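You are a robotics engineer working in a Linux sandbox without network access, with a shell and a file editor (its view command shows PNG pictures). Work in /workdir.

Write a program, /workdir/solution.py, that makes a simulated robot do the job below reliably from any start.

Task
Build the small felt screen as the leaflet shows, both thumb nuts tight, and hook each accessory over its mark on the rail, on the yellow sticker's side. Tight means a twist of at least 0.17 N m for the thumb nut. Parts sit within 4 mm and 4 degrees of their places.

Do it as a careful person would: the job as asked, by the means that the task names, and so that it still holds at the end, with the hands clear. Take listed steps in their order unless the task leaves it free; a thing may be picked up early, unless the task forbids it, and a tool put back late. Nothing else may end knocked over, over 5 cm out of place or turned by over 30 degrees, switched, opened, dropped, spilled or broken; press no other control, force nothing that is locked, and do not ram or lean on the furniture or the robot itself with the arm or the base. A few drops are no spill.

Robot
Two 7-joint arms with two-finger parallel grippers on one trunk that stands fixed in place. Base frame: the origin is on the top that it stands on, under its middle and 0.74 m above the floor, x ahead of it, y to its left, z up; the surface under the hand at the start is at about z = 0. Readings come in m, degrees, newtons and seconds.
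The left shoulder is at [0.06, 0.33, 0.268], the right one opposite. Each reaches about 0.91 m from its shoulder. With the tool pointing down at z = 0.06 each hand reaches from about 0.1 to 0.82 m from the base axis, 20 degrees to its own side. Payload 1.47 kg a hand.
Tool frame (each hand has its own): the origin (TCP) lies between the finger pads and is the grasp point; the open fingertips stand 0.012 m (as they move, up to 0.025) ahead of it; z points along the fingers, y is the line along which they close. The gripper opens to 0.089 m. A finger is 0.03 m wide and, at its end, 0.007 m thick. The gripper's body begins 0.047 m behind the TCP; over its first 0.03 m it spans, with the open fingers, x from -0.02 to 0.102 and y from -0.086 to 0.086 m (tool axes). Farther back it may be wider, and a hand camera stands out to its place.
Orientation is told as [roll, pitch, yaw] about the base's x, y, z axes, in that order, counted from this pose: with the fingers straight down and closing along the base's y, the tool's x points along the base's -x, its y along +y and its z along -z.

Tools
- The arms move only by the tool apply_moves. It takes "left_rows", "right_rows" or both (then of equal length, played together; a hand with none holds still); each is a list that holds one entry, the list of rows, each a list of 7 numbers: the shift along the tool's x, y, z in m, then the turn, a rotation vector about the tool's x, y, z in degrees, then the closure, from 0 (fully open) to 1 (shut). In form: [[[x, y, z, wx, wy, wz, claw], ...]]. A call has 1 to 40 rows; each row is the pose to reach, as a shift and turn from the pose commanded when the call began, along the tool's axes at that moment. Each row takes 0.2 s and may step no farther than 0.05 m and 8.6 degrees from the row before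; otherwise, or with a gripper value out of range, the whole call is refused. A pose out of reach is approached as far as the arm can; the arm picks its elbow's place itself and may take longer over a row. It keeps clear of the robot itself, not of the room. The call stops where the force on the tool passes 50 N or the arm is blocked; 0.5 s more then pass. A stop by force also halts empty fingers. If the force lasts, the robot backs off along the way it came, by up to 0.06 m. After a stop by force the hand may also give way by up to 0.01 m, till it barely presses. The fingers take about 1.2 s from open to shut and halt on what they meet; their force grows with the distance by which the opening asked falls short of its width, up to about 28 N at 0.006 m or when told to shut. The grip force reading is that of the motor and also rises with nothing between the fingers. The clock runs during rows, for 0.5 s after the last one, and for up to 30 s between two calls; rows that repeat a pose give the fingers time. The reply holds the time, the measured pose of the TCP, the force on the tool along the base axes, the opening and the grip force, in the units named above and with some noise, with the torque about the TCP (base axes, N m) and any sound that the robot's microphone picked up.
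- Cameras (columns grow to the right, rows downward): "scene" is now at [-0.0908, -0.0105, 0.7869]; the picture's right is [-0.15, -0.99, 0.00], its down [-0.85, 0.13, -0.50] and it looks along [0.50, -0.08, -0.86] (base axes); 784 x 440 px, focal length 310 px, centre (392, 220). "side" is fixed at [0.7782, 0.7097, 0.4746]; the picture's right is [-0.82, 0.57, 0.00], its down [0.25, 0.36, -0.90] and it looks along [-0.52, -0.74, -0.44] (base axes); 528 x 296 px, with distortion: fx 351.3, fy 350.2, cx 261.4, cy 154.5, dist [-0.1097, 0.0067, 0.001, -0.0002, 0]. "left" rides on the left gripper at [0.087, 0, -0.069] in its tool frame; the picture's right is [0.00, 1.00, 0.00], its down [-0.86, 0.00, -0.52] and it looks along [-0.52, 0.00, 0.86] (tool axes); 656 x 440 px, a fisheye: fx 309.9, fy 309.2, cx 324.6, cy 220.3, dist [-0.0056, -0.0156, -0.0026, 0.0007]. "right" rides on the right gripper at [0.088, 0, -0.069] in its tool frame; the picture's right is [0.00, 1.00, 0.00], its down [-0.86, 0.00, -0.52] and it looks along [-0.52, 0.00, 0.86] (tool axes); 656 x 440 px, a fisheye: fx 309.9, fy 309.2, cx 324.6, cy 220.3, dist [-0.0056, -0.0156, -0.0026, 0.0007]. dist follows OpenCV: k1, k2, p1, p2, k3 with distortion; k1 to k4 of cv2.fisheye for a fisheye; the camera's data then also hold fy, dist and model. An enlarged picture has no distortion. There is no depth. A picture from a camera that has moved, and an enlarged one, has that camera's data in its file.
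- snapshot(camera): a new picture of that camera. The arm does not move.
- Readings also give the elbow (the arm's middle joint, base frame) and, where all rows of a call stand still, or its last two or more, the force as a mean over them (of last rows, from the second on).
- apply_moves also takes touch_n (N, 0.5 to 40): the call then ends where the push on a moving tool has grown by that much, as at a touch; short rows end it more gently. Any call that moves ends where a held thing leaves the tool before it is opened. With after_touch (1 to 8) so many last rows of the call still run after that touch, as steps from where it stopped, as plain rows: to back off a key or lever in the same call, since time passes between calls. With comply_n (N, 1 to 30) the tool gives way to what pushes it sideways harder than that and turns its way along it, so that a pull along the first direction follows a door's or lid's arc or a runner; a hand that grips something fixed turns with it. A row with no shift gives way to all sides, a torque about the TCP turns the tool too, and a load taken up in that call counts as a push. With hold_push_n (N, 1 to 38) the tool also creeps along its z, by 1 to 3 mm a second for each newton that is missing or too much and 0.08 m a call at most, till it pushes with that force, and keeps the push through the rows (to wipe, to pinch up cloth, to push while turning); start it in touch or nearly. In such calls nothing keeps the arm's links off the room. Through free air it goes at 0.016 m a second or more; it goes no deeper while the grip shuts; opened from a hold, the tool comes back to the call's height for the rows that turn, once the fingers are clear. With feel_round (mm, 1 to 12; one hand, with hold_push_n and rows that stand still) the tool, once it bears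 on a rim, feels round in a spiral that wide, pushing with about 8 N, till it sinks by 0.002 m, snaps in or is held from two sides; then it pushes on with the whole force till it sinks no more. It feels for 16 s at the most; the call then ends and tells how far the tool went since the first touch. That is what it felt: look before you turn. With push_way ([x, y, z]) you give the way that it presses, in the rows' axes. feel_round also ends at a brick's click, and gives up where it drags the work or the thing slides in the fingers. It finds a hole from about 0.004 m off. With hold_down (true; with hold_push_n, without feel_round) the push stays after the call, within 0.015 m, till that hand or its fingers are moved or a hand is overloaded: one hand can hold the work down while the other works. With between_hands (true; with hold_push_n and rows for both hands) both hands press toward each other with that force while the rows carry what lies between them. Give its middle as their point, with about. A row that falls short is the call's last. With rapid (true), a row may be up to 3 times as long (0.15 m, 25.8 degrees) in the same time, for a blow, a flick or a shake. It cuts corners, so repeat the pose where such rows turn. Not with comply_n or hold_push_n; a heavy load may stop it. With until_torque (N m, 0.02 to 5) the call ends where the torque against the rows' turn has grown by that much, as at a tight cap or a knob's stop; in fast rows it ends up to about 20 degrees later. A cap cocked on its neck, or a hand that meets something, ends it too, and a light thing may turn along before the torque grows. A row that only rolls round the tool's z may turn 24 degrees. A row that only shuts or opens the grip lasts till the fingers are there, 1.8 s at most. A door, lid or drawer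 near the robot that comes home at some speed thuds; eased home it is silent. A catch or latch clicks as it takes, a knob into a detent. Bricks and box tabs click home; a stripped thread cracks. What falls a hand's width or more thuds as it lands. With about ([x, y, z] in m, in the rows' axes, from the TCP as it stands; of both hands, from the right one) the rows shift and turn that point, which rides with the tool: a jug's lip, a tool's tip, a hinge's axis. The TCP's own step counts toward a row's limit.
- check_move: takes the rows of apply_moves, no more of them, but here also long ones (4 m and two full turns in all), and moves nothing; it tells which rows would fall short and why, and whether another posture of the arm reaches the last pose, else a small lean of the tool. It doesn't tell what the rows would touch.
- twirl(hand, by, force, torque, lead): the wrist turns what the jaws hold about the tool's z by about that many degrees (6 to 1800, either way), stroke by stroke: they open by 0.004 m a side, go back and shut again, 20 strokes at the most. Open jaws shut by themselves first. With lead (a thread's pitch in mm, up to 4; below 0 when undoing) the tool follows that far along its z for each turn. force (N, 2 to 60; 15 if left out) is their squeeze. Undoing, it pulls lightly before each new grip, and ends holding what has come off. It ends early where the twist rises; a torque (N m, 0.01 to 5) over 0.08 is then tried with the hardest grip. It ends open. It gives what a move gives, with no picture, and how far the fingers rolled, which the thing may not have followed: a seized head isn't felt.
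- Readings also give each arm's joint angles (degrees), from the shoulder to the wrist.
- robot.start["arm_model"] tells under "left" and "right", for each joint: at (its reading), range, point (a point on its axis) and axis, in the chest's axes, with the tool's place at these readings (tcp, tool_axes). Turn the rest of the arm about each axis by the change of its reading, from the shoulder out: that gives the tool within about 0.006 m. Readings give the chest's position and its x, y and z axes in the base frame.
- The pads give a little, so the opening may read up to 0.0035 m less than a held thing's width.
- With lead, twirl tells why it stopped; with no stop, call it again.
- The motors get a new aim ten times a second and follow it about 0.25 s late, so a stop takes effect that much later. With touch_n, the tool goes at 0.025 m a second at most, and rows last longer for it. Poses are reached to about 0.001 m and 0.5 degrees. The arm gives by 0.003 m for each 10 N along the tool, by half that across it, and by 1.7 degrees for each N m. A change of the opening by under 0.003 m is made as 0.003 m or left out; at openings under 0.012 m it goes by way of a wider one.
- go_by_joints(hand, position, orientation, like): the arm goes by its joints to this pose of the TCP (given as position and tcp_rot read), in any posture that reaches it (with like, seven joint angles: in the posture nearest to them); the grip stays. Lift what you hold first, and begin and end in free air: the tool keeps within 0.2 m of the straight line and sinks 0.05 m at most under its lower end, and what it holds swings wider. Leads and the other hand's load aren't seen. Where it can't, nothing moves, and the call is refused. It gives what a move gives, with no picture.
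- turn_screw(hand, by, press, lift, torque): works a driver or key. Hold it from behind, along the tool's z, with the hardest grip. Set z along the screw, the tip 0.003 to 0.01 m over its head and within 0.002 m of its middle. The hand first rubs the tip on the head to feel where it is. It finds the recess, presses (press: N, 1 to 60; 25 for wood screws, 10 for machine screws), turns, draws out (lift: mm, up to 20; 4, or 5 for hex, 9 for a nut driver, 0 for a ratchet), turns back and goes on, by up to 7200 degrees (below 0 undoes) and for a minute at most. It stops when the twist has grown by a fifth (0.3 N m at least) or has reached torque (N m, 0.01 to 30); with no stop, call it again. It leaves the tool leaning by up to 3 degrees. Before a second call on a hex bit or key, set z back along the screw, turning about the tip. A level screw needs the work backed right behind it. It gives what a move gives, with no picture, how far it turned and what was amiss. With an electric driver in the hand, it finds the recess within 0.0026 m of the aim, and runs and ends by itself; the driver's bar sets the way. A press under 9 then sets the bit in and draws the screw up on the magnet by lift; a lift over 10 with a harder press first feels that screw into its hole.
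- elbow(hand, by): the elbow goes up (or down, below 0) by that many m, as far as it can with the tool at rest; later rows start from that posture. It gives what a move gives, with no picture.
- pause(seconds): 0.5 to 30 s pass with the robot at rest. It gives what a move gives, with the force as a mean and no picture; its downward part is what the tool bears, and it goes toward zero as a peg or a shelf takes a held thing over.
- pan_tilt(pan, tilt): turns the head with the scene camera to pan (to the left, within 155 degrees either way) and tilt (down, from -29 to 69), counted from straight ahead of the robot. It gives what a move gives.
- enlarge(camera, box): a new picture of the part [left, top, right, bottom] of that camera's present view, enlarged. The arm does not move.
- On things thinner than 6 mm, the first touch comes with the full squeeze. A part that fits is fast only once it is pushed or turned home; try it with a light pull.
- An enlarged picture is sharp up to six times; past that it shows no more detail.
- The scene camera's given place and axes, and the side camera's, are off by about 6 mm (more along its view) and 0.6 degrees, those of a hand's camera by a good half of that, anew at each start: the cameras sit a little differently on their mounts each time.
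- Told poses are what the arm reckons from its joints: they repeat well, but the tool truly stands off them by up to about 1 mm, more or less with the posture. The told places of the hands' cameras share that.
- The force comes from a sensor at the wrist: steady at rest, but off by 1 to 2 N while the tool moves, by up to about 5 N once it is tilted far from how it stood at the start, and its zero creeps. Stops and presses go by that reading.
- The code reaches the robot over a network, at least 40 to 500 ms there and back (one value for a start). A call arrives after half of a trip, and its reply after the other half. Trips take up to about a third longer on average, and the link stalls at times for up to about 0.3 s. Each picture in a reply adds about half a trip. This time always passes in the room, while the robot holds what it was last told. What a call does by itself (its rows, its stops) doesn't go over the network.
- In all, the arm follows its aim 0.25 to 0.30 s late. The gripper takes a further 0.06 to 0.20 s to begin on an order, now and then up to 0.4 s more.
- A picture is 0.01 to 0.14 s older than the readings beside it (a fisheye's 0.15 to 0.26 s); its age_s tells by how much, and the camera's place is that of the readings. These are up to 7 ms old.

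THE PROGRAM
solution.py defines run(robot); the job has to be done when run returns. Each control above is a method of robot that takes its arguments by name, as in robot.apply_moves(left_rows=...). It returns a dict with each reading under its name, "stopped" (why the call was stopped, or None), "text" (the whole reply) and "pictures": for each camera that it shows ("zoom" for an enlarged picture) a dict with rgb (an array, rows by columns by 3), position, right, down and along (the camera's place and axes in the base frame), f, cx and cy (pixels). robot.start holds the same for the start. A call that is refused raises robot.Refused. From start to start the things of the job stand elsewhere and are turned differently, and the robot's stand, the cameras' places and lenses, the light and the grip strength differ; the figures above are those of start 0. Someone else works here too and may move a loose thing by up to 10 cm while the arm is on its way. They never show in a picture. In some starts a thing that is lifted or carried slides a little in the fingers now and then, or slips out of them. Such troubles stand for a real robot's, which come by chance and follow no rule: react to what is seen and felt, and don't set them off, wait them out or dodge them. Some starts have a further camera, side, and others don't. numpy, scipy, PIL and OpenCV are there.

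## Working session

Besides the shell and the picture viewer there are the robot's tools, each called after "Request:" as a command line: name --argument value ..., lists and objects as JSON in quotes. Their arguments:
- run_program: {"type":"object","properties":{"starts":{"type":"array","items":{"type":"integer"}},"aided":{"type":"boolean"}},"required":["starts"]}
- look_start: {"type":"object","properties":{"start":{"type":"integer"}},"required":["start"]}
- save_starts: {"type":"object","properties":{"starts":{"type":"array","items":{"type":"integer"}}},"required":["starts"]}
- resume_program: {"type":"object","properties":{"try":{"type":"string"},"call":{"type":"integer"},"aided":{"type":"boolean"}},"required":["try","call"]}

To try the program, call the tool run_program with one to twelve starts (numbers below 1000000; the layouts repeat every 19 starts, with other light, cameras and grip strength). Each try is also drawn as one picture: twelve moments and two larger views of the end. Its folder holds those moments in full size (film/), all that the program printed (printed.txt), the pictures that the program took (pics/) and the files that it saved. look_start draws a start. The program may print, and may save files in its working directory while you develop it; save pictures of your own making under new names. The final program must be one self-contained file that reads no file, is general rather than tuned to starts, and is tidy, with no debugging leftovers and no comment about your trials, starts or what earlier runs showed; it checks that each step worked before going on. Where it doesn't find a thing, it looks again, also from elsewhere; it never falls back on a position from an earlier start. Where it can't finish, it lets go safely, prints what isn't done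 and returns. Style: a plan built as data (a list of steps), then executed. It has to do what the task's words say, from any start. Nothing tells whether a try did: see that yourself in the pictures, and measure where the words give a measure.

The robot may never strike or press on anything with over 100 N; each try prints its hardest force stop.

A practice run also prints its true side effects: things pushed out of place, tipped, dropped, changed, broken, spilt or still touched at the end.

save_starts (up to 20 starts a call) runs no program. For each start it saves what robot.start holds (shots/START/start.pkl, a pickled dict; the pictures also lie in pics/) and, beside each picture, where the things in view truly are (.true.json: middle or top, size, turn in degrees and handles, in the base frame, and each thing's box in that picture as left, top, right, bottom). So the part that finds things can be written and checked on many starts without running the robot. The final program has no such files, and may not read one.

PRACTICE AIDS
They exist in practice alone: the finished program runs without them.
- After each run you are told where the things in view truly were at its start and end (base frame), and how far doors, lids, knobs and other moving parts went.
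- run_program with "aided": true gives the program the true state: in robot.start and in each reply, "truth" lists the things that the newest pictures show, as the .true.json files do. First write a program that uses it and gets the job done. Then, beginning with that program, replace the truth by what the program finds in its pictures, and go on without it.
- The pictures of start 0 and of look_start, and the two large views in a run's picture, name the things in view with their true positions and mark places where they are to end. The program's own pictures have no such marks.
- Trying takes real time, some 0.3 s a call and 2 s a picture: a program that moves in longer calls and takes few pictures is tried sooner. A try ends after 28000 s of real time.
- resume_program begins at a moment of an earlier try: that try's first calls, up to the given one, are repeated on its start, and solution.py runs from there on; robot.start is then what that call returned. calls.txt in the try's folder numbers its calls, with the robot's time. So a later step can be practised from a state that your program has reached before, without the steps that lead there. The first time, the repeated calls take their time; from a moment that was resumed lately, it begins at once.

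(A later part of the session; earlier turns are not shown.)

```bash
cd /workdir && cat dev/src/45_things.py dev/src/50_bench.py
```

```text
# ---------------------------------------------------------------- the things of the job

@dataclass(eq=False)
class Grip:
    """One way to hold a thing: the tool's pose in the thing's axes."""
    pose: np.ndarray
    width: float
    cost: float
    for_fitting: bool

    @property
    def opening(self):
        return round(self.width + 13 * MM, 3)

    def eased(self):
        """The grip itself and then, unless it is for fitting, with less and less of the pads on the thing."""
        easings = [(0, 0)] if self.for_fitting else itertools.product((0, 3, 6, 9), (0, -4, 4, -9, 9))
        for back, aside in sorted(easings, key=lambda easing: np.abs(easing).sum()):
            yield replace(self, pose=self.pose @ frame(aside * MM, 0, -back * MM), cost=self.cost + (back + abs(aside)) / 7)


def fitting_grips(floor, width, yaws, leans):
    """Grips from above with the fingertips down to a height (mm), leaning about the closing line."""
    for yaw, lean in itertools.product(yaws, {*leans, *np.negative(leans)}):
        share = np.sin(np.radians(lean)) * MM
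        tips = frame(yaw=yaw) @ frame(-14 * share, 0, floor * MM + 16 * abs(share), pitch=lean)
        yield Grip(tips @ FINGERS_DOWN @ frame(z=-fingertip_reach(width * MM)), width * MM, 0.0, True)


def grips_all_round(point, width, yaws=(0, 180), roll=0, depth=11):
    """Grips on a point from all round the closing line, which is the thing's y turned by yaw and
    roll, with the fingertips past the point by depth; all in mm."""
    for yaw, lean in itertools.product(yaws, range(0, 360, 15)):
        pinch = frame(*np.array(point) * MM, roll=roll) @ frame(yaw=yaw, pitch=lean) @ FINGERS_DOWN
        yield Grip(pinch @ frame(z=depth * MM - fingertip_reach(width * MM)), width * MM, 2 - depth / 7, False)


class Thing:
    """turns are the yaws at which it looks the same, sights the points (mm) that fix its pose, and
    tumbles the pitches and rolls at which it can lie on the table other than upright.

    pose is where it is or, while it is lost, where it most likely is.
    """

    def __init__(self, shape, turns=(0,), sights=(), tumbles=(), grips=()):
        self.shape, self.turns = shape, turns
        self.sights = np.array(sights) * MM
        rests = sorted([frame(), *(frame(pitch=pitch, roll=roll) for pitch, roll in tumbles)], key=tilt)
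        self.rests = [raised(rest, -carry(rest, shape.corners())[:, 2].min()) for rest in rests[1:]]
        self.rests.insert(0, frame())
        self.grips = list(itertools.chain(*grips))
        self.name, self.pose, self.lost = None, None, False

    def offset(self, pose, other, points=None):
        """How far the points, or else the corners, at one pose lie from those at the other."""
        points = self.shape.corners() if points is None else points
        return min(lengths(carry(pose @ frame(yaw=turn), points) - carry(other, points)).max() for turn in self.turns)

    def shows_yaw(self, pose):
        return len(self.turns) < 3 or abs(pose[2, 2]) < 0.9

    def usable_grips(self, poses, fitting=False):
        """The grips to which a hand can come down at all these poses, each with its cost; the cheapest first."""
        own, usable = Obstacles().add_thing(self.shape, frame()), []

        def is_free(grip):
            shut, opened = (carry(grip.pose, gripper_shape(width).skin) for width in (grip.width, grip.opening))
            return all(carry(pose, shut)[:, 2].min() > 1.2 * MM for pose in poses) and all(
                own.distance(opened + pose[2, :3] * height) > 1 * MM for pose in poses for height in (0, 0.02, 0.04))

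        for grip in self.grips:
            hands = np.array(poses) @ grip.pose
            leans = [180 - tilt(hand) for hand in hands]
            if grip.for_fitting >= fitting and max(leans) < 62 and np.abs(hands[:, 2, 1]).max() < 0.35:
                usable += [(eased.cost + np.mean(leans) / 14, eased)
                           for eased in itertools.islice(filter(is_free, grip.eased()), 1)]
        return sorted(usable, key=lambda entry: entry[0])


def accessory(colour, width, height, depth, rim):
    shape = accessory_shape(colour, width, height, depth, rim)
    profile = ConvexHull(shape.corners()[:, 1:])
    rolls = [np.degrees(np.arctan2(-y, -z)) for (y, z, _), ends in zip(profile.equations, profile.simplices)
             if z > -0.99 and lengths(np.subtract(*profile.points[ends])) > 18 * MM]
    body, thickness = -12 - depth / 2, rim or 5.5
    grips = [fitting_grips(max(height - 24, rim + 2.5), 27, (0, 180), (0, 14, 28)),
             grips_all_round((0, 0, height - 8), 27),
             grips_all_round((0, -12, height - 12), width - 2, (90, 270)),
             grips_all_round((0, body, thickness / 2), width - 1, (90, 270)),
             grips_all_round((0, body, max(rim / 2, 10)), depth + 3.4),
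             grips_all_round((0, body - 2, thickness / 2), thickness, roll=90)]
    return Thing(shape, sights=[(0, -10, height - 10)], grips=grips,
                 tumbles=[(90, 0), (-90, 0), *((0, roll) for roll in rolls)])


def long_part(shape, sight, rolls, floor):
    """A part that lies along x. Two hands can hold it at once, a little to either side of its middle."""
    _, width, height = np.ptp(shape.corners(), axis=0) / MM
    grips = [fitting_grips(floor, width, (0, 180), (0, 14))]
    for x in (-40, 40):
        grips += [grips_all_round((x, 0, min(floor + 11, height - 5)), width), grips_all_round((x, 0, height / 2), height, roll=90)]
    return Thing(shape, (0, 180), [(-135, 0, sight), (135, 0, sight)], [(0, roll) for roll in rolls], grips)


def post():
    grips = []
    for width, yaws in ((20, (0, 180)), (26, (90, 270))):
        grips += [fitting_grips(124, width, yaws, (0, 14, 28)), grips_all_round((0, 0, 138), width, yaws)]
    return Thing(post_shape(), (0, 180), [(0, 0, 150)], [(0, 90), (90, 0)], grips)


def nut():
    turns = range(0, 360, 30)
    return Thing(nut_shape(), turns, [(0, 0, 15)], [(0, 68), (0, 90), (0, 180)],
                 [fitting_grips(6, 25, turns, (0,)), *(grips_all_round((0, 0, 16), 25, turns, 0, d) for d in (11, 3))])


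def make_things():
    things = {
        "leaflet": Thing(leaflet_shape()),
        "foot": Thing(foot_shape(), sights=[(-150, 12.5, 25), (150, 12.5, 25)]),
        "post holder": Thing(post_holder_shape(), (0, 180)),
        "panel holder": Thing(panel_holder_shape(), (0, 180)),
        "first post": post(),
        "second post": post(),
        "grey panel": long_part(panel_shape("grey"), 55, [90], 38),
        "blue panel": long_part(panel_shape("blue"), 55, [90], 38),
        "rail": long_part(rail_shape(), 14, [90, 180], 2),
        "first nut": nut(),
        "second nut": nut(),
        "pen cup": accessory("red", 46, 93, 41, 75),
        "card pocket": accessory("yellow", 50, 68, 31, 40),
        "clip dish": accessory("green", 48, 53, 47, 20),
        "headset hook": accessory("purple", 26, 73, 48, 0),
    }
    for name, thing in things.items():
        thing.name = name
    return things


# What is looked for as one group at the start, with each member's place in it.
GROUPS = [
    {"leaflet": frame()},
    {"foot": frame()},
    {"blue panel": frame(0, 0.024, 0.012), "grey panel": frame(0, -0.024, 0.012), "panel holder": frame()},
    {"post holder": frame(), "first post": frame(0, -0.035, 0.012), "second post": frame(0, 0.035, 0.012)},
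    *({name: frame()} for name in ("rail", "pen cup", "card pocket", "clip dish", "headset hook",
                                   "first nut", "second nut")),
]


def leader(group):
    return next(iter(group))


# ---------------------------------------------------------------- getting about and finding things

SAFE_HEIGHT, TALLEST = 0.40, 0.30
ON_TABLE = (5, 5, 0.7, 0.1, 0.1, 4)
FROM_AFAR = (5, 5, 3, 0.1, 0.1, 4)
LEANING = (5, 5, 8, 6, 6, 4)
OVERLOOKS = (30, -10, -45), (55, 10, -28, -60)


class Bench:
    """The arms and what is known of the things; moves the hands through free space and looks."""

    def __init__(self, robot):
        self.robot = robot
        self.arms = [Arm(robot, "right"), Arm(robot, "left")]
        self.things = make_things()
        self.groups = [dict(group) for group in GROUPS]
        self.body = {arm: self.body_seen_by(arm) for arm in self.arms}

    def other(self, arm):
        return self.arms[arm is self.arms[0]]

    def standing(self, but=()):
        held = [arm.load for arm in self.arms]
        return [thing for thing in self.things.values()
                if thing.pose is not None and thing not in held and thing not in but]

    def covers(self):
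        return [(thing.shape, thing.pose) for thing in self.standing(self.lost())]

    def lost(self):
        return [thing for thing in self.things.values() if thing.lost]

    def body_seen_by(self, arm):
        """What an arm has to keep clear of on the robot: the head's mast and the other arm at rest."""
        body, other = Obstacles(), self.other(arm)
        body.add(frame(), (-0.03, 0, 0), (0, 0, 0.8), 0.045)
        body.add(frame(), (0, -0.03, 0.1), (0.07, 0.03, 0.17))
        body.add(frame(*other.chain.shoulder[:2]), (0, 0, 0), (0, 0, 0.15), 0.068)
        body.add(frame(*other.chain.shoulder), (0, 0, -0.06), (0, 0, 0), 0.12)
        return body.add_limbs(other.chain, other.chain.postures(self.lookout(other, 70))[0])

    def obstacles(self, but=(), extra=()):
        """The things, and the room behind the leaflet, where other work stands."""
        obstacles = Obstacles()
        for shape, pose in [(thing.shape, thing.pose) for thing in self.standing(but)] + list(extra):
            obstacles.add_thing(shape, pose)
        if self.things["leaflet"].pose is not None:
            obstacles.add(self.things["leaflet"].pose, (-0.9, 0.1, 0), (0.9, 0.6, TALLEST))
        return obstacles

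    def clearance(self, arm, postures, obstacles, opening=None, loaded=True):
        """The least gap that the arm, its gripper and its load keep at these postures."""
        tools, limbs = arm.chain.tool_poses(postures), arm.chain.limbs(postures)
        hand = carry_all(tools, gripper_shape(round(arm.width if opening is None else opening, 3)).skin)
        lowest = hand[..., 2].min()
        gaps = [obstacles.distance(hand), obstacles.distance(*limbs), self.body[arm].distance(hand),
                self.body[arm].distance(*limbs), arm.base.distance(hand)]
        if loaded and arm.load:
            load = carry_all(tools @ arm.hold, arm.load.shape.skin)
            gaps += [obstacles.distance(load), self.body[arm].distance(load), arm.base.distance(load)]
            lowest = min(lowest, load[..., 2].min())
        return min(*gaps, 10 * lowest, lowest + 15 * MM)

    def crowding(self, arm, poses):
        """What speaks against poses near the robot itself: that it keeps the hand from one of
        them, or from going a little farther back."""
        hand = carry_all(np.array(poses), gripper_shape(0.04).skin)
        if min(self.body[arm].distance(hand), arm.base.distance(hand)) > 40 * MM:
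            return 0
        self.park(self.other(arm))
        return next((cost for cost, back in ((12, 0), (2, 10 * MM))
                     if not all(arm.may_reach(shifted(pose, (-back, 0, 0))) for pose in poses)), 0)

    def overhead(self, arm, joints, height, pull):
        """A posture like this one with the hand at least so high, and drawn toward the roomy middle
        of its range by the share pull, or by more if it takes that."""
        pose = arm.chain.tool_poses(joints)[0]
        if pose[2, 3] >= height and not pull:
            return joints
        inward = (0.44, 0.6 * arm.chain.shoulder[1]) - pose[:2, 3]
        for share in np.linspace(pull, 1, 5):
            postures = arm.chain.postures(shifted(pose, [*share * inward, max(0, height - pose[2, 3])]))
            postures = [posture for posture in postures if np.abs(posture - joints).max() < 100]
            if postures:
                return min(postures, key=lambda posture: lengths(posture - joints))
        return joints

    def gap_along(self, arm, stops, obstacles):
        legs = [np.linspace(a, b, int(np.abs(b - a).max() / 3) + 2) for a, b in zip(stops, stops[1:])]
        return min(self.clearance(arm, leg, obstacles) for leg in legs)

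    def sidestep(self, arm, joints, obstacles):
        """A posture a little way off that has more room round it and above it."""
        pose, least = arm.chain.tool_poses(joints)[0], min(5 * MM, self.clearance(arm, joints, obstacles) - 0.5 * MM)
        ways = [frame(yaw=yaw, pitch=-pitch)[:3, 0] for yaw in range(0, 360, 45) for pitch in (10, 55)]
        best = -np.inf, joints
        for way in [-pose[:3, 2], *ways]:
            posture = min(arm.chain.postures(shifted(pose, 0.06 * way)), key=lambda p: lengths(p - joints), default=joints)
            if np.abs(posture - joints).max() < 40 and self.gap_along(arm, [joints, posture], obstacles) > least:
                room = self.gap_along(arm, [posture, self.overhead(arm, posture, 0.3, 0)], obstacles)
                best = max(best, (room + self.clearance(arm, posture, obstacles), posture), key=lambda step: step[0])
        return best[1]

    def routes(self, arm, goal):
        """Ways to the pose, from direct to roundabout, each with its stops, its least gap and
        the gap wished for."""
        other = self.other(arm)
        obstacles = self.obstacles(extra=other.hand_and_load()).add_limbs(other.chain, other.joints)
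        if self.things["leaflet"].pose is None:
            obstacles.add(frame(), (0.25, -1.2, 0), (1.2, 1.2, TALLEST))
        hang = carry(arm.hold, arm.load.shape.corners())[:, 2].max() if arm.load else 0.025
        lowest = 0.115 + hang if gap_between(arm.pose, goal)[0] > 0.08 else 0.0
        heights = [lowest, *(height for height in (0.22, 0.3, 0.38, 0.46) if height > lowest)]
        climbs = [(first, second) for first, second in itertools.combinations_with_replacement(heights, 2)
                  if arm.load or first == second]
        ends = sorted(arm.chain.postures(goal), key=lambda end: abs(end[2]) + abs(end[6] - arm.joints[6]) / 8)[:2]
        way_out, ways_in = [arm.joints], [[end] for end in ends]
        for _ in range(3):
            for pulls, way_in in itertools.product(((0, 0), (0.4, 0), (0, 0.4), (0.4, 0.4), (0.9, 0.9)), ways_in):
                tightest = self.clearance(arm, [arm.joints, way_in[-1]], obstacles)
                for first, second in climbs:
                    stops = [*way_out, self.overhead(arm, way_out[-1], first, pulls[0]),
                             self.overhead(arm, way_in[0], second, pulls[1]), *way_in]
                    gap = self.gap_along(arm, stops, obstacles)
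                    if gap >= min(3 * MM, max(tightest, min(0, self.clearance(arm, arm.joints, obstacles))) - 1 * MM):
                        yield stops, gap, min(25 * MM, 0.8 * tightest)
            way_out.append(self.sidestep(arm, way_out[-1], obstacles))
            ways_in = [[self.sidestep(arm, way_in[0], obstacles), *way_in] for way_in in ways_in]

    def travel(self, arm, goal):
        """Takes the hand to the pose by the lowest way that keeps well clear of everything."""
        best = -np.inf, None
        for stops, gap, enough in self.routes(arm, goal):
            best = max(best, (gap, stops), key=lambda route: route[0])
            if gap >= enough > 0:
                break
        log("travel", arm.side, show(goal), "gap", best[0])  #D
        if best[1] is None:
            raise Setback(f"there is no free way for the {arm.side} hand")
        for stop in best[1][1:]:
            if np.abs(stop - arm.joints).max() > 3:
                arm.swing(stop)
        arm.reach(goal)

    def lookout(self, arm, azimuth):
        """The pose high over the table from which a hand overlooks it, turned outward by azimuth."""
        x, y = arm.chain.shoulder[:2]
        return frame(x, y, SAFE_HEIGHT, azimuth * np.sign(y)) @ frame(0.4, yaw=180, pitch=22) @ FINGERS_DOWN

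    def park(self, arm):
        goal = self.lookout(arm, 70)
        if gap_between(arm.pose, goal)[0] > 0.02:
            self.travel(arm, goal)

    def viewpoint(self, arm, point, yaw, distance, aside):
        """A free pose from which the hand's camera sees the point, as near to this yaw as can be.
        While something is lost, the hand stays above all that can stand on the table."""
        obstacles, screens = self.obstacles(), self.obstacles(self.lost())
        lowest = 0.23 if self.lost() else 0.0
        ray = np.array([-0.3, aside, 1.0]) / np.hypot(1.044, aside)
        turns = [(turn, tilt, more) for turn in (0, 180, 45, -45, 90, -90, 135, -135)
                 for tilt in (0, -18, 18, -35, 35) for more in (0, 0.04, 0.09, 0.16)]
        for turn, tilt, more in sorted(turns, key=lambda t: min(abs(t[0]), 70) / 25 + abs(t[1]) / 18 + t[2] / 0.05):
            pose = frame(*point, yaw + turn, tilt) @ FINGERS_DOWN @ frame(*-(arm.mount[:3, 3] + (distance + more) * ray))
            postures, eye = arm.chain.postures(pose), (pose @ arm.mount)[:3, 3]
            if (len(postures) and pose[2, 3] > lowest and self.clearance(arm, postures[0], obstacles) > 18 * MM
                    and screens.distance(np.linspace(eye, point, 30)[:-6]) > 4 * MM):
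                return pose
        raise Setback(f"the {arm.side} hand's camera cannot get near enough")

    def look(self, arm, point, yaw, distance, margin, aside=0.0):
        self.travel(arm, self.viewpoint(arm, point, yaw, distance, aside))
        return arm.photograph(self.covers, point, margin)

    def best_match(self, pictures, shape, guess, distance, angle, doubt=ON_TABLE):
        """The rating and the pose near the guess that goes best with the pictures."""
        starts = [guess]
        for picture in pictures:
            starts += itertools.islice(search(picture, shape, guess, distance, angle), 2)
        poses = [fit(pictures, shape, start, doubt, 3 * MM) for start in starts]
        best = max(((likeness(pictures, shape, pose), pose) for pose in poses),
                   key=lambda match: match[0] - lengths(carry(match[1] - guess, shape.middle)))
        for picture in pictures * (len(pictures) < 4): dump("match", picture, (shape, best[1]))  #D
        log("match", best[0], show(best[1]), "moved", show(inverse(guess) @ best[1]))  #D
        return best

    def group_shape(self, group):
        if len(group) == 1 and np.allclose(group[leader(group)], frame()):
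            return self.things[leader(group)].shape
        shape = Shape()
        for name, place in group.items():
            shape.include(self.things[name].shape, place)
        return shape

    def set_group(self, group, pose):
        for name, place in group.items():
            self.things[name].pose, self.things[name].lost = pose @ place, False

    def group_of(self, thing):
        return next(group for group in self.groups if thing.name in group)

    def regroup(self, thing, group, place):
        del self.group_of(thing)[thing.name]
        group[thing.name] = place
        self.groups = [other for other in self.groups if other and other is not group] + [group]

    def lose(self, thing, reason):
        """Has the thing looked for again, and apart from it what it stood with."""
        for name in self.group_of(thing):
            self.things[name].lost = True
        self.regroup(thing, {}, frame())
        return Mishap(f"the {thing.name} {reason}")

    def overlook(self, azimuths):
        """Pictures of the table from high up, by both hands' cameras."""
        pictures = []
        for arm in self.arms:
            self.park(self.other(arm))
            for azimuth in azimuths:
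                self.travel(arm, self.lookout(arm, azimuth))
                pictures.append(arm.photograph(self.covers))
        return pictures

    def pick_out(self, pictures, group, rests):
        """The poses on the whole table that look like the group; the best first, by how well the
        pictures agree on them."""
        thing, shape = self.things[leader(group)], self.group_shape(group)
        others, finds = self.obstacles(self.lost()), []
        for (index, picture), rest in itertools.product(enumerate(pictures), rests):
            starts = search(picture, shape, shifted(rest, (0.42, -0.1, 0)), 0.7, 180 * thing.shows_yaw(rest))
            free = (start for start in itertools.islice(starts, 40) if others.distance(carry(start, shape.skin)) > -11 * MM)
            for start in itertools.islice(free, 3):
                pose = fit([picture], shape, start, FROM_AFAR, 4 * MM)
                pose[2] = start[2]
                seen = fit([picture], shape, pose, FROM_AFAR, 3 * MM)
                rating, in_view = picture.edge_agreement(shape, seen)
                rating *= picture.colour_agreement(shape, seen) * min(1, in_view / 0.7)
                finds.append((rating * (1 - picture.spill(shape, pose)) ** 2, index, pose))

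        def score(rating, _, pose):
            return rating * sum(max([rating ** 2 for rating, source, other in finds
                                     if source == index and thing.offset(pose, other) < 30 * MM], default=0)
                                for index in range(len(pictures)))

        ranked = []
        for find in sorted(finds, key=lambda find: -score(*find)):
            if score(*find) > 0.02 and all(lengths(carry(find[2] - pose, shape.middle)) > 30 * MM for pose in ranked):
                ranked.append(find[2])
                if len(ranked) < 4: log("pick out", thing.name, score(*find), show(find[2]))  #D
        return ranked

    def recognise(self, pictures, group, guess, rests, distance):
        """The rating and the pose of the best match near the guess, lying in any of these ways or leaning."""
        thing, shape = self.things[leader(group)], self.group_shape(group)
        others, middle = self.obstacles(self.lost()), carry(guess, shape.middle)

        def plausible(pose):
            in_view = np.mean([picture.edge_agreement(shape, pose)[1] for picture in pictures])
            return min(1, in_view / 0.4) * (others.distance(carry(pose, shape.skin)) > -3.5 * MM)

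        starts = [guess] + [shifted(rest, (middle - carry(rest, shape.middle)) * (1, 1, 0))
                            for rest in rests if np.abs(rest[2] - guess[2]).max() > 0.003]
        matches = [self.best_match(pictures, shape, start, distance, 180 * thing.shows_yaw(start)) for start in starts]
        for _, pose in sorted(matches, key=lambda match: -match[0])[:3 * (len(pictures) > 1)]:
            leaning = fit(pictures, shape, pose, LEANING, 8 * MM, frame(*carry(pose, shape.middle)))
            skin = carry(leaning, shape.skin)
            if skin[:, 2].min() > -2.5 * MM and min(skin[:, 2].min(), others.distance(skin)) < 2.5 * MM:
                matches.append((likeness(pictures, shape, leaning) - 0.08, leaning))
        log("recognise", thing.name, np.array([m[0] for m in matches], float))  #D
        return max([(rating * plausible(pose), pose) for rating, pose in matches],
                   key=lambda match: match[0] * (1.15 if tilt(match[1]) < 10 else 1))

    def inspect(self, group, pose, rests, distance):
        """Searches round the pose in one wide view and checks the find in two from either side.
        Gives the group's pose if it is there."""
        shape = self.group_shape(group)
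        radius = lengths(shape.corners() - shape.middle).max()
        arm = min(self.arms, key=lambda arm: abs(lengths((pose[:3, 3] - arm.chain.shoulder)[:2]) - 0.35))
        self.park(self.other(arm))
        for distance, asides in ((distance, [0]), (15 * MM, [-0.35, 0.35])):
            middle = carry(pose, shape.middle)
            try:
                pictures = [self.look(arm, middle, heading(pose), 0.33 - middle[2] / 2, radius + distance, aside)
                            for aside in asides]
            except Setback:
                return None
            rating, pose = self.recognise(pictures, group, pose, rests, distance)
            log("INSPECT" + str(len(asides)), leader(group), rating, show(pose), off_truth(self.things[leader(group)], pose @ group[leader(group)]))  #D
            for picture in pictures: dump("inspect", picture, (shape, pose)); stash(leader(group), picture, pose=pose, width=arm.width)  #D
        return pose if rating > 0.5 else None

    def guesses(self, group, rests):
        """Where a group may be and how far from there: where it was last, then wherever it seems
        to be in pictures of the whole table, then in more of them from elsewhere."""
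        name, pictures = leader(group), []
        if self.things[name].pose is not None:
            yield self.things[name].pose @ inverse(group[name]), 0.11
        for azimuths in OVERLOOKS:
            pictures += self.overlook(azimuths)
            yield from ((pose, 0.06) for pose in self.pick_out(pictures, group, rests)[:4])

    def locate(self, group, rests):
        """Makes sure where a group is, and tells whether it was found; if not, it stays lost."""
        for name in group:
            self.things[name].lost = True
        for guess, distance in self.guesses(group, rests):
            pose = self.inspect(group, guess, rests, distance)
            if pose is not None:
                self.set_group(group, pose)
                return True
        return False

    def survey(self):
        """Finds the things and sets the hands' cameras right."""
        for arm in self.arms:
            arm.rise(SAFE_HEIGHT - arm.pose[2, 3], 20 * MM)
            arm.call("elbow", hand=arm.side, by=0.3)
        pictures = []
        for azimuths in OVERLOOKS:
            missing = [group for group in self.groups if self.things[leader(group)].pose is None]
            pictures += self.overlook(azimuths) if missing else []
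            for group in missing:
                for pose in self.pick_out(pictures, group, [frame()])[:1]:
                    self.set_group(group, pose)
        for name in ("leaflet", "foot"):
            if self.things[name].pose is None:
                raise Setback(f"the {name} is not to be seen")
        for arm in self.arms[::-1]:
            self.calibrate(arm)
        for group in self.groups[2:]:
            self.locate(group, [frame()])

    def calibrate(self, arm):
        """Corrects the camera's mount by views of the foot, or of a nearer thing, from all round."""
        self.park(self.other(arm))
        handy = arm.chain.shoulder * (1, 0.5, 0) + (0.35, 0, 0)
        nearest = sorted((thing for thing in self.standing() if thing.shape.colour in HUES),
                         key=lambda thing: lengths(thing.pose[:3, 3] - handy))
        for thing in [self.things["foot"], *nearest]:
            point = min(carry(thing.pose, thing.sights), key=lambda point: lengths(point - handy))
            if lengths((point - arm.chain.shoulder)[:2]) > 0.58:
                continue
            pictures, poses = [], []
            for turn, distance in ((0, 0.3), (90, 0.17), (180, 0.3), (270, 0.17), (180, 0.17)):
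                try:
                    picture = self.look(arm, point, heading(thing.pose) + turn, distance, distance / 2.5)
                except Setback:
                    continue
                rating, pose = self.best_match([picture], thing.shape, thing.pose, 25 * MM, 5, (5, 5, 4, 0.4, 0.4, 3))
                if rating > 0.4:
                    pictures.append(picture)
                    poses.append(pose)
            if len(pictures) >= 3:
                correction, thing.pose = fit_mount(pictures, thing.shape, poses)
                arm.mount = arm.mount @ correction
                return
        raise Setback(f"the {arm.side} hand's camera could not be set right")
```

```bash
cd /workdir && cat dev/src/60_hands.py dev/src/80_run.py
```

```text
# ---------------------------------------------------------------- picking up and putting down

HELD_FAST = (1, 0.4, 0.2, 0.3, 0.15, 0.3)
HELD_LOOSE = (2, 0.6, 3, 0.6, 3, 0.6)


@dataclass
class Choice:
    """Which arm takes which thing by which grip, and where to: into the screen if fitting, else onto the table."""
    cost: float = np.inf
    thing: Thing = None
    arm: Arm = None
    grip: Grip = None
    goal: np.ndarray = None
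    fitting: bool = False


def cheapest(choices):
    return min(choices, key=lambda choice: choice.cost, default=Choice())


class Handler(Bench):
    """Chooses grips, takes things up and sets them down."""

    def __init__(self, robot):
        super().__init__(robot)
        self.failures = collections.defaultdict(list)
        self.last_try = None

    def effort(self, arm, pose, opening, obstacles, rise=0.05):
        """How awkward it is for the arm to come down to this pose; infinite where it can't."""
        stops = []
        for height in np.linspace(0, rise, int(rise / 0.1) + 2):
            postures = arm.chain.postures(raised(pose, height))
            if not len(postures):
                return np.inf
            stops.append(min(postures, key=lambda posture: lengths(posture - stops[-1])) if stops else postures[0])
        way = np.vstack([np.linspace(a, b, 4) for a, b in zip(stops, stops[1:])])
        gap = self.clearance(arm, way, obstacles, opening, loaded=False)
        if gap < 1 * MM or np.abs(np.diff(stops, axis=0)).max() > 60:
            return np.inf
        swivel, bend, roll = np.abs(way[:, 2]).max(), way[:, 3], np.abs(way[:, 6]).max()
        return (max(0, 14 - gap / MM) / 3 + swivel / 60 + max(0, bend.max() - 163) / 8 + max(0, 80 - bend.min()) / 25
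                + max(0, roll - 145) / 30 + self.crowding(arm, [pose, raised(pose, rise)]))

    def choose(self, thing, pose, goals, fitting):
        """The easiest way to take the thing from the pose to one of the goals, which all lie alike."""
        if not goals:
            return Choice()
        obstacles = self.obstacles([thing])
        rise = self.free_height(carry(goals[0], thing.shape.skin), obstacles) + 20 * MM
        best, efforts = Choice(), {}

        def effort(arm, hand, opening, rise):
            key = arm, (hand.round(4) + 0.0).tobytes(), opening
            if key not in efforts:
                efforts[key] = self.effort(arm, hand, opening, obstacles, rise)
            return efforts[key]

        for (cost, grip), arm in itertools.product(thing.usable_grips([pose, goals[0]], fitting), self.arms):
            cost += self.grudge(thing, arm, pose @ grip.pose)
            if fitting and "nut" in thing.name and not self.may_roll(arm, goals[0]):
                cost += 10
            if cost < best.cost:
                cost += effort(arm, pose @ grip.pose, grip.opening, self.hover_height(thing, pose, grip))
            for goal in goals:
                if cost < best.cost:
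                    total = cost + effort(arm, goal @ grip.pose, grip.opening, rise)
                    best = cheapest([best, Choice(total, thing, arm, grip, goal, fitting)])
        return best

    def may_roll(self, arm, pose):
        """Whether the hand's camera can swing round over the pose without nearing the other arm's base."""
        return lengths((pose[:3, 3] - self.other(arm).chain.shoulder)[:2]) > 0.24

    @staticmethod
    def hover_height(thing, pose, grip):
        """How far above its grip the hand is clear of the thing."""
        return carry(pose, thing.shape.corners())[:, 2].max() + 50 * MM - (pose @ grip.pose)[2, 3]

    def grudge(self, thing, arm, hand):
        """What speaks against a hand's pose: that the same or a similar one has failed."""
        return sum(0.8 + 3 * max(0, 1 - gap_between(hand, failed)[1] / 40)
                   for failed in self.failures[thing, arm])

    def close_views(self, arm, thing, yaw):
        aside = 0.3 * (len(thing.sights) > 1)
        return [self.look(arm, point, yaw, 0.2, 0.07, aside) for point in carry(thing.pose, thing.sights)]

    def update(self, thing, rating, pose):
        """Takes over a pose that the pictures confirm; else the thing counts as lost."""
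        if rating < 0.35:
            raise self.lose(thing, "is not where it was")
        thing.pose = pose

    def take(self, choice):
        """Looks at the thing from near by, grips it and lifts it clear."""
        thing, arm, grip = choice.thing, choice.arm, choice.grip
        self.last_try = thing, arm, thing.pose @ grip.pose
        log("TAKE", thing.name, arm.side, choice.cost, show(grip.pose))  #D
        self.park(self.other(arm))
        arm.open_to(grip.opening)
        pictures = self.close_views(arm, thing, heading(thing.pose @ grip.pose @ FINGERS_DOWN))
        self.update(thing, *self.best_match(pictures, thing.shape, thing.pose, 20 * MM, 12 * thing.shows_yaw(thing.pose)))
        self.travel(arm, raised(thing.pose @ grip.pose, self.hover_height(thing, thing.pose, grip)))
        picture = arm.photograph(self.covers, carry(thing.pose @ grip.pose, (0, 0, 0.015)), 50 * MM)
        pose = fit([picture], thing.shape, thing.pose, (1, 1, 0.4, 0.1, 0.1, 0.3), 2 * MM)
        dump("last look", picture, (thing.shape, pose))  #D
        log("last look", rate([picture], thing.shape, pose), show(inverse(thing.pose) @ pose), off_truth(thing, pose))  #D
        self.update(thing, rate([picture], thing.shape, pose), pose)
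        self.regroup(thing, {}, frame())
        self.grasp(arm, thing, grip)
        self.withdraw(arm)

    @staticmethod
    def grasp(arm, thing, grip):
        """Goes the last bit to the thing and shuts the fingers on it."""
        thing.lost = True
        arm.reach(thing.pose @ grip.pose, 4 * MM, touch_n=6)
        arm.open_to(0)
        if not -4.5 * MM < arm.width - grip.width < 2 * MM:
            raise Setback(f"the grip on the {thing.name} failed")
        thing.lost = False
        arm.load, arm.hold, arm.berths = thing, inverse(arm.pose) @ thing.pose, [thing.pose]
        arm.hold[1, 3] = inverse(grip.pose)[1, 3]
        DEBUG["lifted"] = arm.reply.get("t", 0)  #D

    @staticmethod
    def check_hold(arm, pictures):
        """Measures how the load sits in the fingers; it may have slid down or swung in them.

        A panel is squashed by the grip and seen edge on, so only its sideways place shows.
        """
        thing, held, pinch = arm.load, arm.pose @ arm.hold, arm.pose @ frame(z=0.015)
        shape, pose = thing.shape, held

        def sag(pose):
            return np.abs(carry(pose - held, thing.shape.corners())[:, 2]).max()

        def score(pose):
            return rate(pictures, shape, pose) - 8 * sag(pose) - 0.15 * (gap_between(pose, held)[1] > 3)

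        if "panel" in thing.name:
            shape = panel_shape("plain", min(arm.width / MM, 9))
            shape.members = thing.shape.members
        else:
            guesses = [raised(held, -drop * MM) for drop in (0, 4, 8, 12)]
            guesses += [pinch @ frame(pitch=swing) @ inverse(pinch) @ held for swing in (4, -4, 8, -8, 12, -12)]
            pose = max((fit(pictures, shape, guess, HELD_LOOSE, 2.5 * MM, pinch) for guess in guesses), key=score)
        loose = pose  #D
        if sag(pose) < 2 * MM and gap_between(pose, held)[1] < 3:
            pose = fit(pictures, shape, held, HELD_FAST, 2.5 * MM, pinch)
        else: log("NOTE slide", thing.name, arm.reply.get("t", 0) - DEBUG["lifted"], show(inverse(held) @ pose), off_truth(thing, pose))  #D
        log("hold", rate(pictures, shape, pose), show(inverse(held) @ pose), "sag", sag(loose) * 1e3, off_truth(thing, pose).lower() if "panel" in thing.name else off_truth(thing, pose))  #D
        for picture in pictures: dump("hold", picture, (shape, pose))  #D
        arm.hold = inverse(arm.pose) @ pose

    @staticmethod
    def free_height(points, obstacles):
        """How far the points have to rise to be clear of the obstacles."""
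        heights = np.arange(30 * MM, 0.2, 10 * MM)
        return next((height for height in heights if obstacles.distance(points + (0, 0, height)) > 20 * MM), 0.2)

    def withdraw(self, arm):
        """Lifts the hand straight up till it is clear, or its load is."""
        skin = carry(arm.hold, arm.load.shape.skin) if arm.load else gripper_shape(round(arm.width, 3)).skin
        arm.move(raised(arm.aim, self.free_height(carry(arm.pose, skin), self.obstacles())), 5 * MM)

    def release(self, arm):
        """Lets go of what is between the fingers and lifts the hand clear."""
        if arm.load:
            arm.load.pose, arm.load = arm.pose @ arm.hold, None
        if arm.closure == 1:
            arm.open_to(arm.width + 12 * MM)
        self.withdraw(arm)

    def free_spots(self, thing, rest, near, extra):
        """Poses for the thing on the table amid the other things, the roomiest and nearest first."""
        obstacles = self.obstacles([thing], extra)
        corners = [carry(other.pose, other.shape.corners())[:, :2] for other in self.standing([self.things["leaflet"]])]
        columns = np.array([(-0.04, 0), *(arm.chain.shoulder[:2] for arm in self.arms)])
        amid = Delaunay(np.vstack([*corners, columns]))
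        centred, spots = shifted(rest, carry(rest, thing.shape.middle) * (-1, -1, 0)), []
        for x, y, yaw in itertools.product(np.arange(0.14, 0.6, 0.03), np.arange(-0.6, 0.6, 0.03), range(0, 360, 45)):
            pose = frame(x, y, 0, yaw) @ centred
            if amid.find_simplex(carry(pose, thing.shape.corners())[:, :2]).min() >= 0:
                gap = obstacles.distance(carry(pose, thing.shape.skin[::3]))
                cramped = max(0, 0.26 - lengths(columns - (x, y)).min())
                if gap > 20 * MM:
                    spots.append((lengths((x, y) - near[:2]) + 8 * max(0, 0.07 - gap) + 8 * cramped, pose))
        return [pose for _, pose in sorted(spots, key=lambda spot: spot[0])]

    def set_down(self, arm, spot):
        """Stands the load on the table; it has to be looked at again before it is taken."""
        thing = arm.load
        arm.berths.append(spot)
        self.travel(arm, raised(spot @ inverse(arm.hold), 40 * MM))
        self.check_hold(arm, [arm.photograph(self.covers)])
        arm.move(raised(spot @ inverse(arm.hold), 12 * MM), 4 * MM, touch_n=4)
        if not arm.move(raised(arm.aim, -22 * MM), 1 * MM, rest=0, touch_n=3):
            raise Setback(f"the {thing.name} does not reach the table")
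        log("set down", thing.name, show(inverse(spot) @ arm.pose @ arm.hold), arm.force)  #D
        self.release(arm)
        thing.pose, thing.lost = spot, True

    def meetings(self, giver, taker):
        """Grips for the taker that are nearer to the load's top than the giver's, each with a pose
        of the load in the air at which both hands lean down toward it."""
        thing, held = giver.load, inverse(giver.hold)
        hand = Obstacles().add_thing(gripper_shape(round(giver.width, 3)), held)
        for rest in thing.rests:
            for _, grip in thing.usable_grips([rest]):
                up, across = -held[:3, 2] - grip.pose[:3, 2], held[:3, 2] - grip.pose[:3, 2]
                skin = carry(grip.pose, gripper_shape(grip.opening).skin)
                if not 0.5 < lengths(across) < 1.5 or hand.distance(skin) < 20 * MM:
                    continue
                up, across = up / lengths(up), across / lengths(across) * np.sign(taker.chain.shoulder[1])
                turned = frame()
                turned[:3, :3] = np.cross(across, up), across, up
                turned[:3, 3] = -carry(turned, (held + grip.pose)[:3, 3] / 2)
                for x, yaw in itertools.product((0.36, 0.28, 0.44), (0, 30, -30)):
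                    yield grip, frame(x, 0, 0.36, yaw) @ turned

    def hand_over(self, giver):
        """Passes the load to the other hand if that gets it more nearly upright. Gives the arm that has it."""
        taker, thing, obstacles = self.other(giver), giver.load, self.obstacles()
        for grip, pose in self.meetings(giver, taker):
            if (self.effort(giver, pose @ inverse(giver.hold), giver.width, obstacles) < 4
                    and self.effort(taker, pose @ grip.pose, grip.opening, obstacles) < 4):
                break
        else:
            return giver
        self.travel(giver, pose @ inverse(giver.hold))
        taker.open_to(grip.opening)
        self.travel(taker, pose @ grip.pose @ frame(z=-0.07))
        picture = taker.photograph(giver.hand_and_load)
        thing.pose = fit([picture], thing.shape, giver.pose @ giver.hold, (2, 3, 3, 1, 2, 1), 8 * MM,
                         pose @ frame(*thing.shape.middle))
        dump("meeting", picture, (thing.shape, thing.pose))  #D
        log("meeting", rate([picture], thing.shape, thing.pose), show(inverse(giver.pose @ giver.hold) @ thing.pose), off_truth(thing, thing.pose))  #D
        try:
            self.grasp(taker, thing, grip)
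            taker.berths = []
        finally:
            leaver = giver if taker.load else taker
            leaver.load = None
            leaver.open_to(min(leaver.width + 13 * MM, FULL_OPENING))
            leaver.move(leaver.aim @ frame(z=-0.07), 8 * MM)
            self.park(leaver)
        return taker

    def finish(self):
        """Frees both hands and takes them out of the way."""
        for arm in self.arms:
            for action in (self.free_hand, self.park):
                try:
                    action(arm)
                except Setback as setback:
                    print(setback)

    def free_hand(self, arm):
        if arm.load:
            self.withdraw(arm)
            self.put_aside(arm)
        elif arm.pose[2, 3] < 0.3:
            self.release(arm)


def run(robot):
    builder, to_do = Builder(robot), list(PLAN)
    try:
        builder.survey()
        while to_do and builder.perform(to_do[0]):
            to_do.pop(0)
    except Setback as setback:
        print(setback)
    builder.finish()
    for step in to_do:
        print(f"not done: {step}")
```

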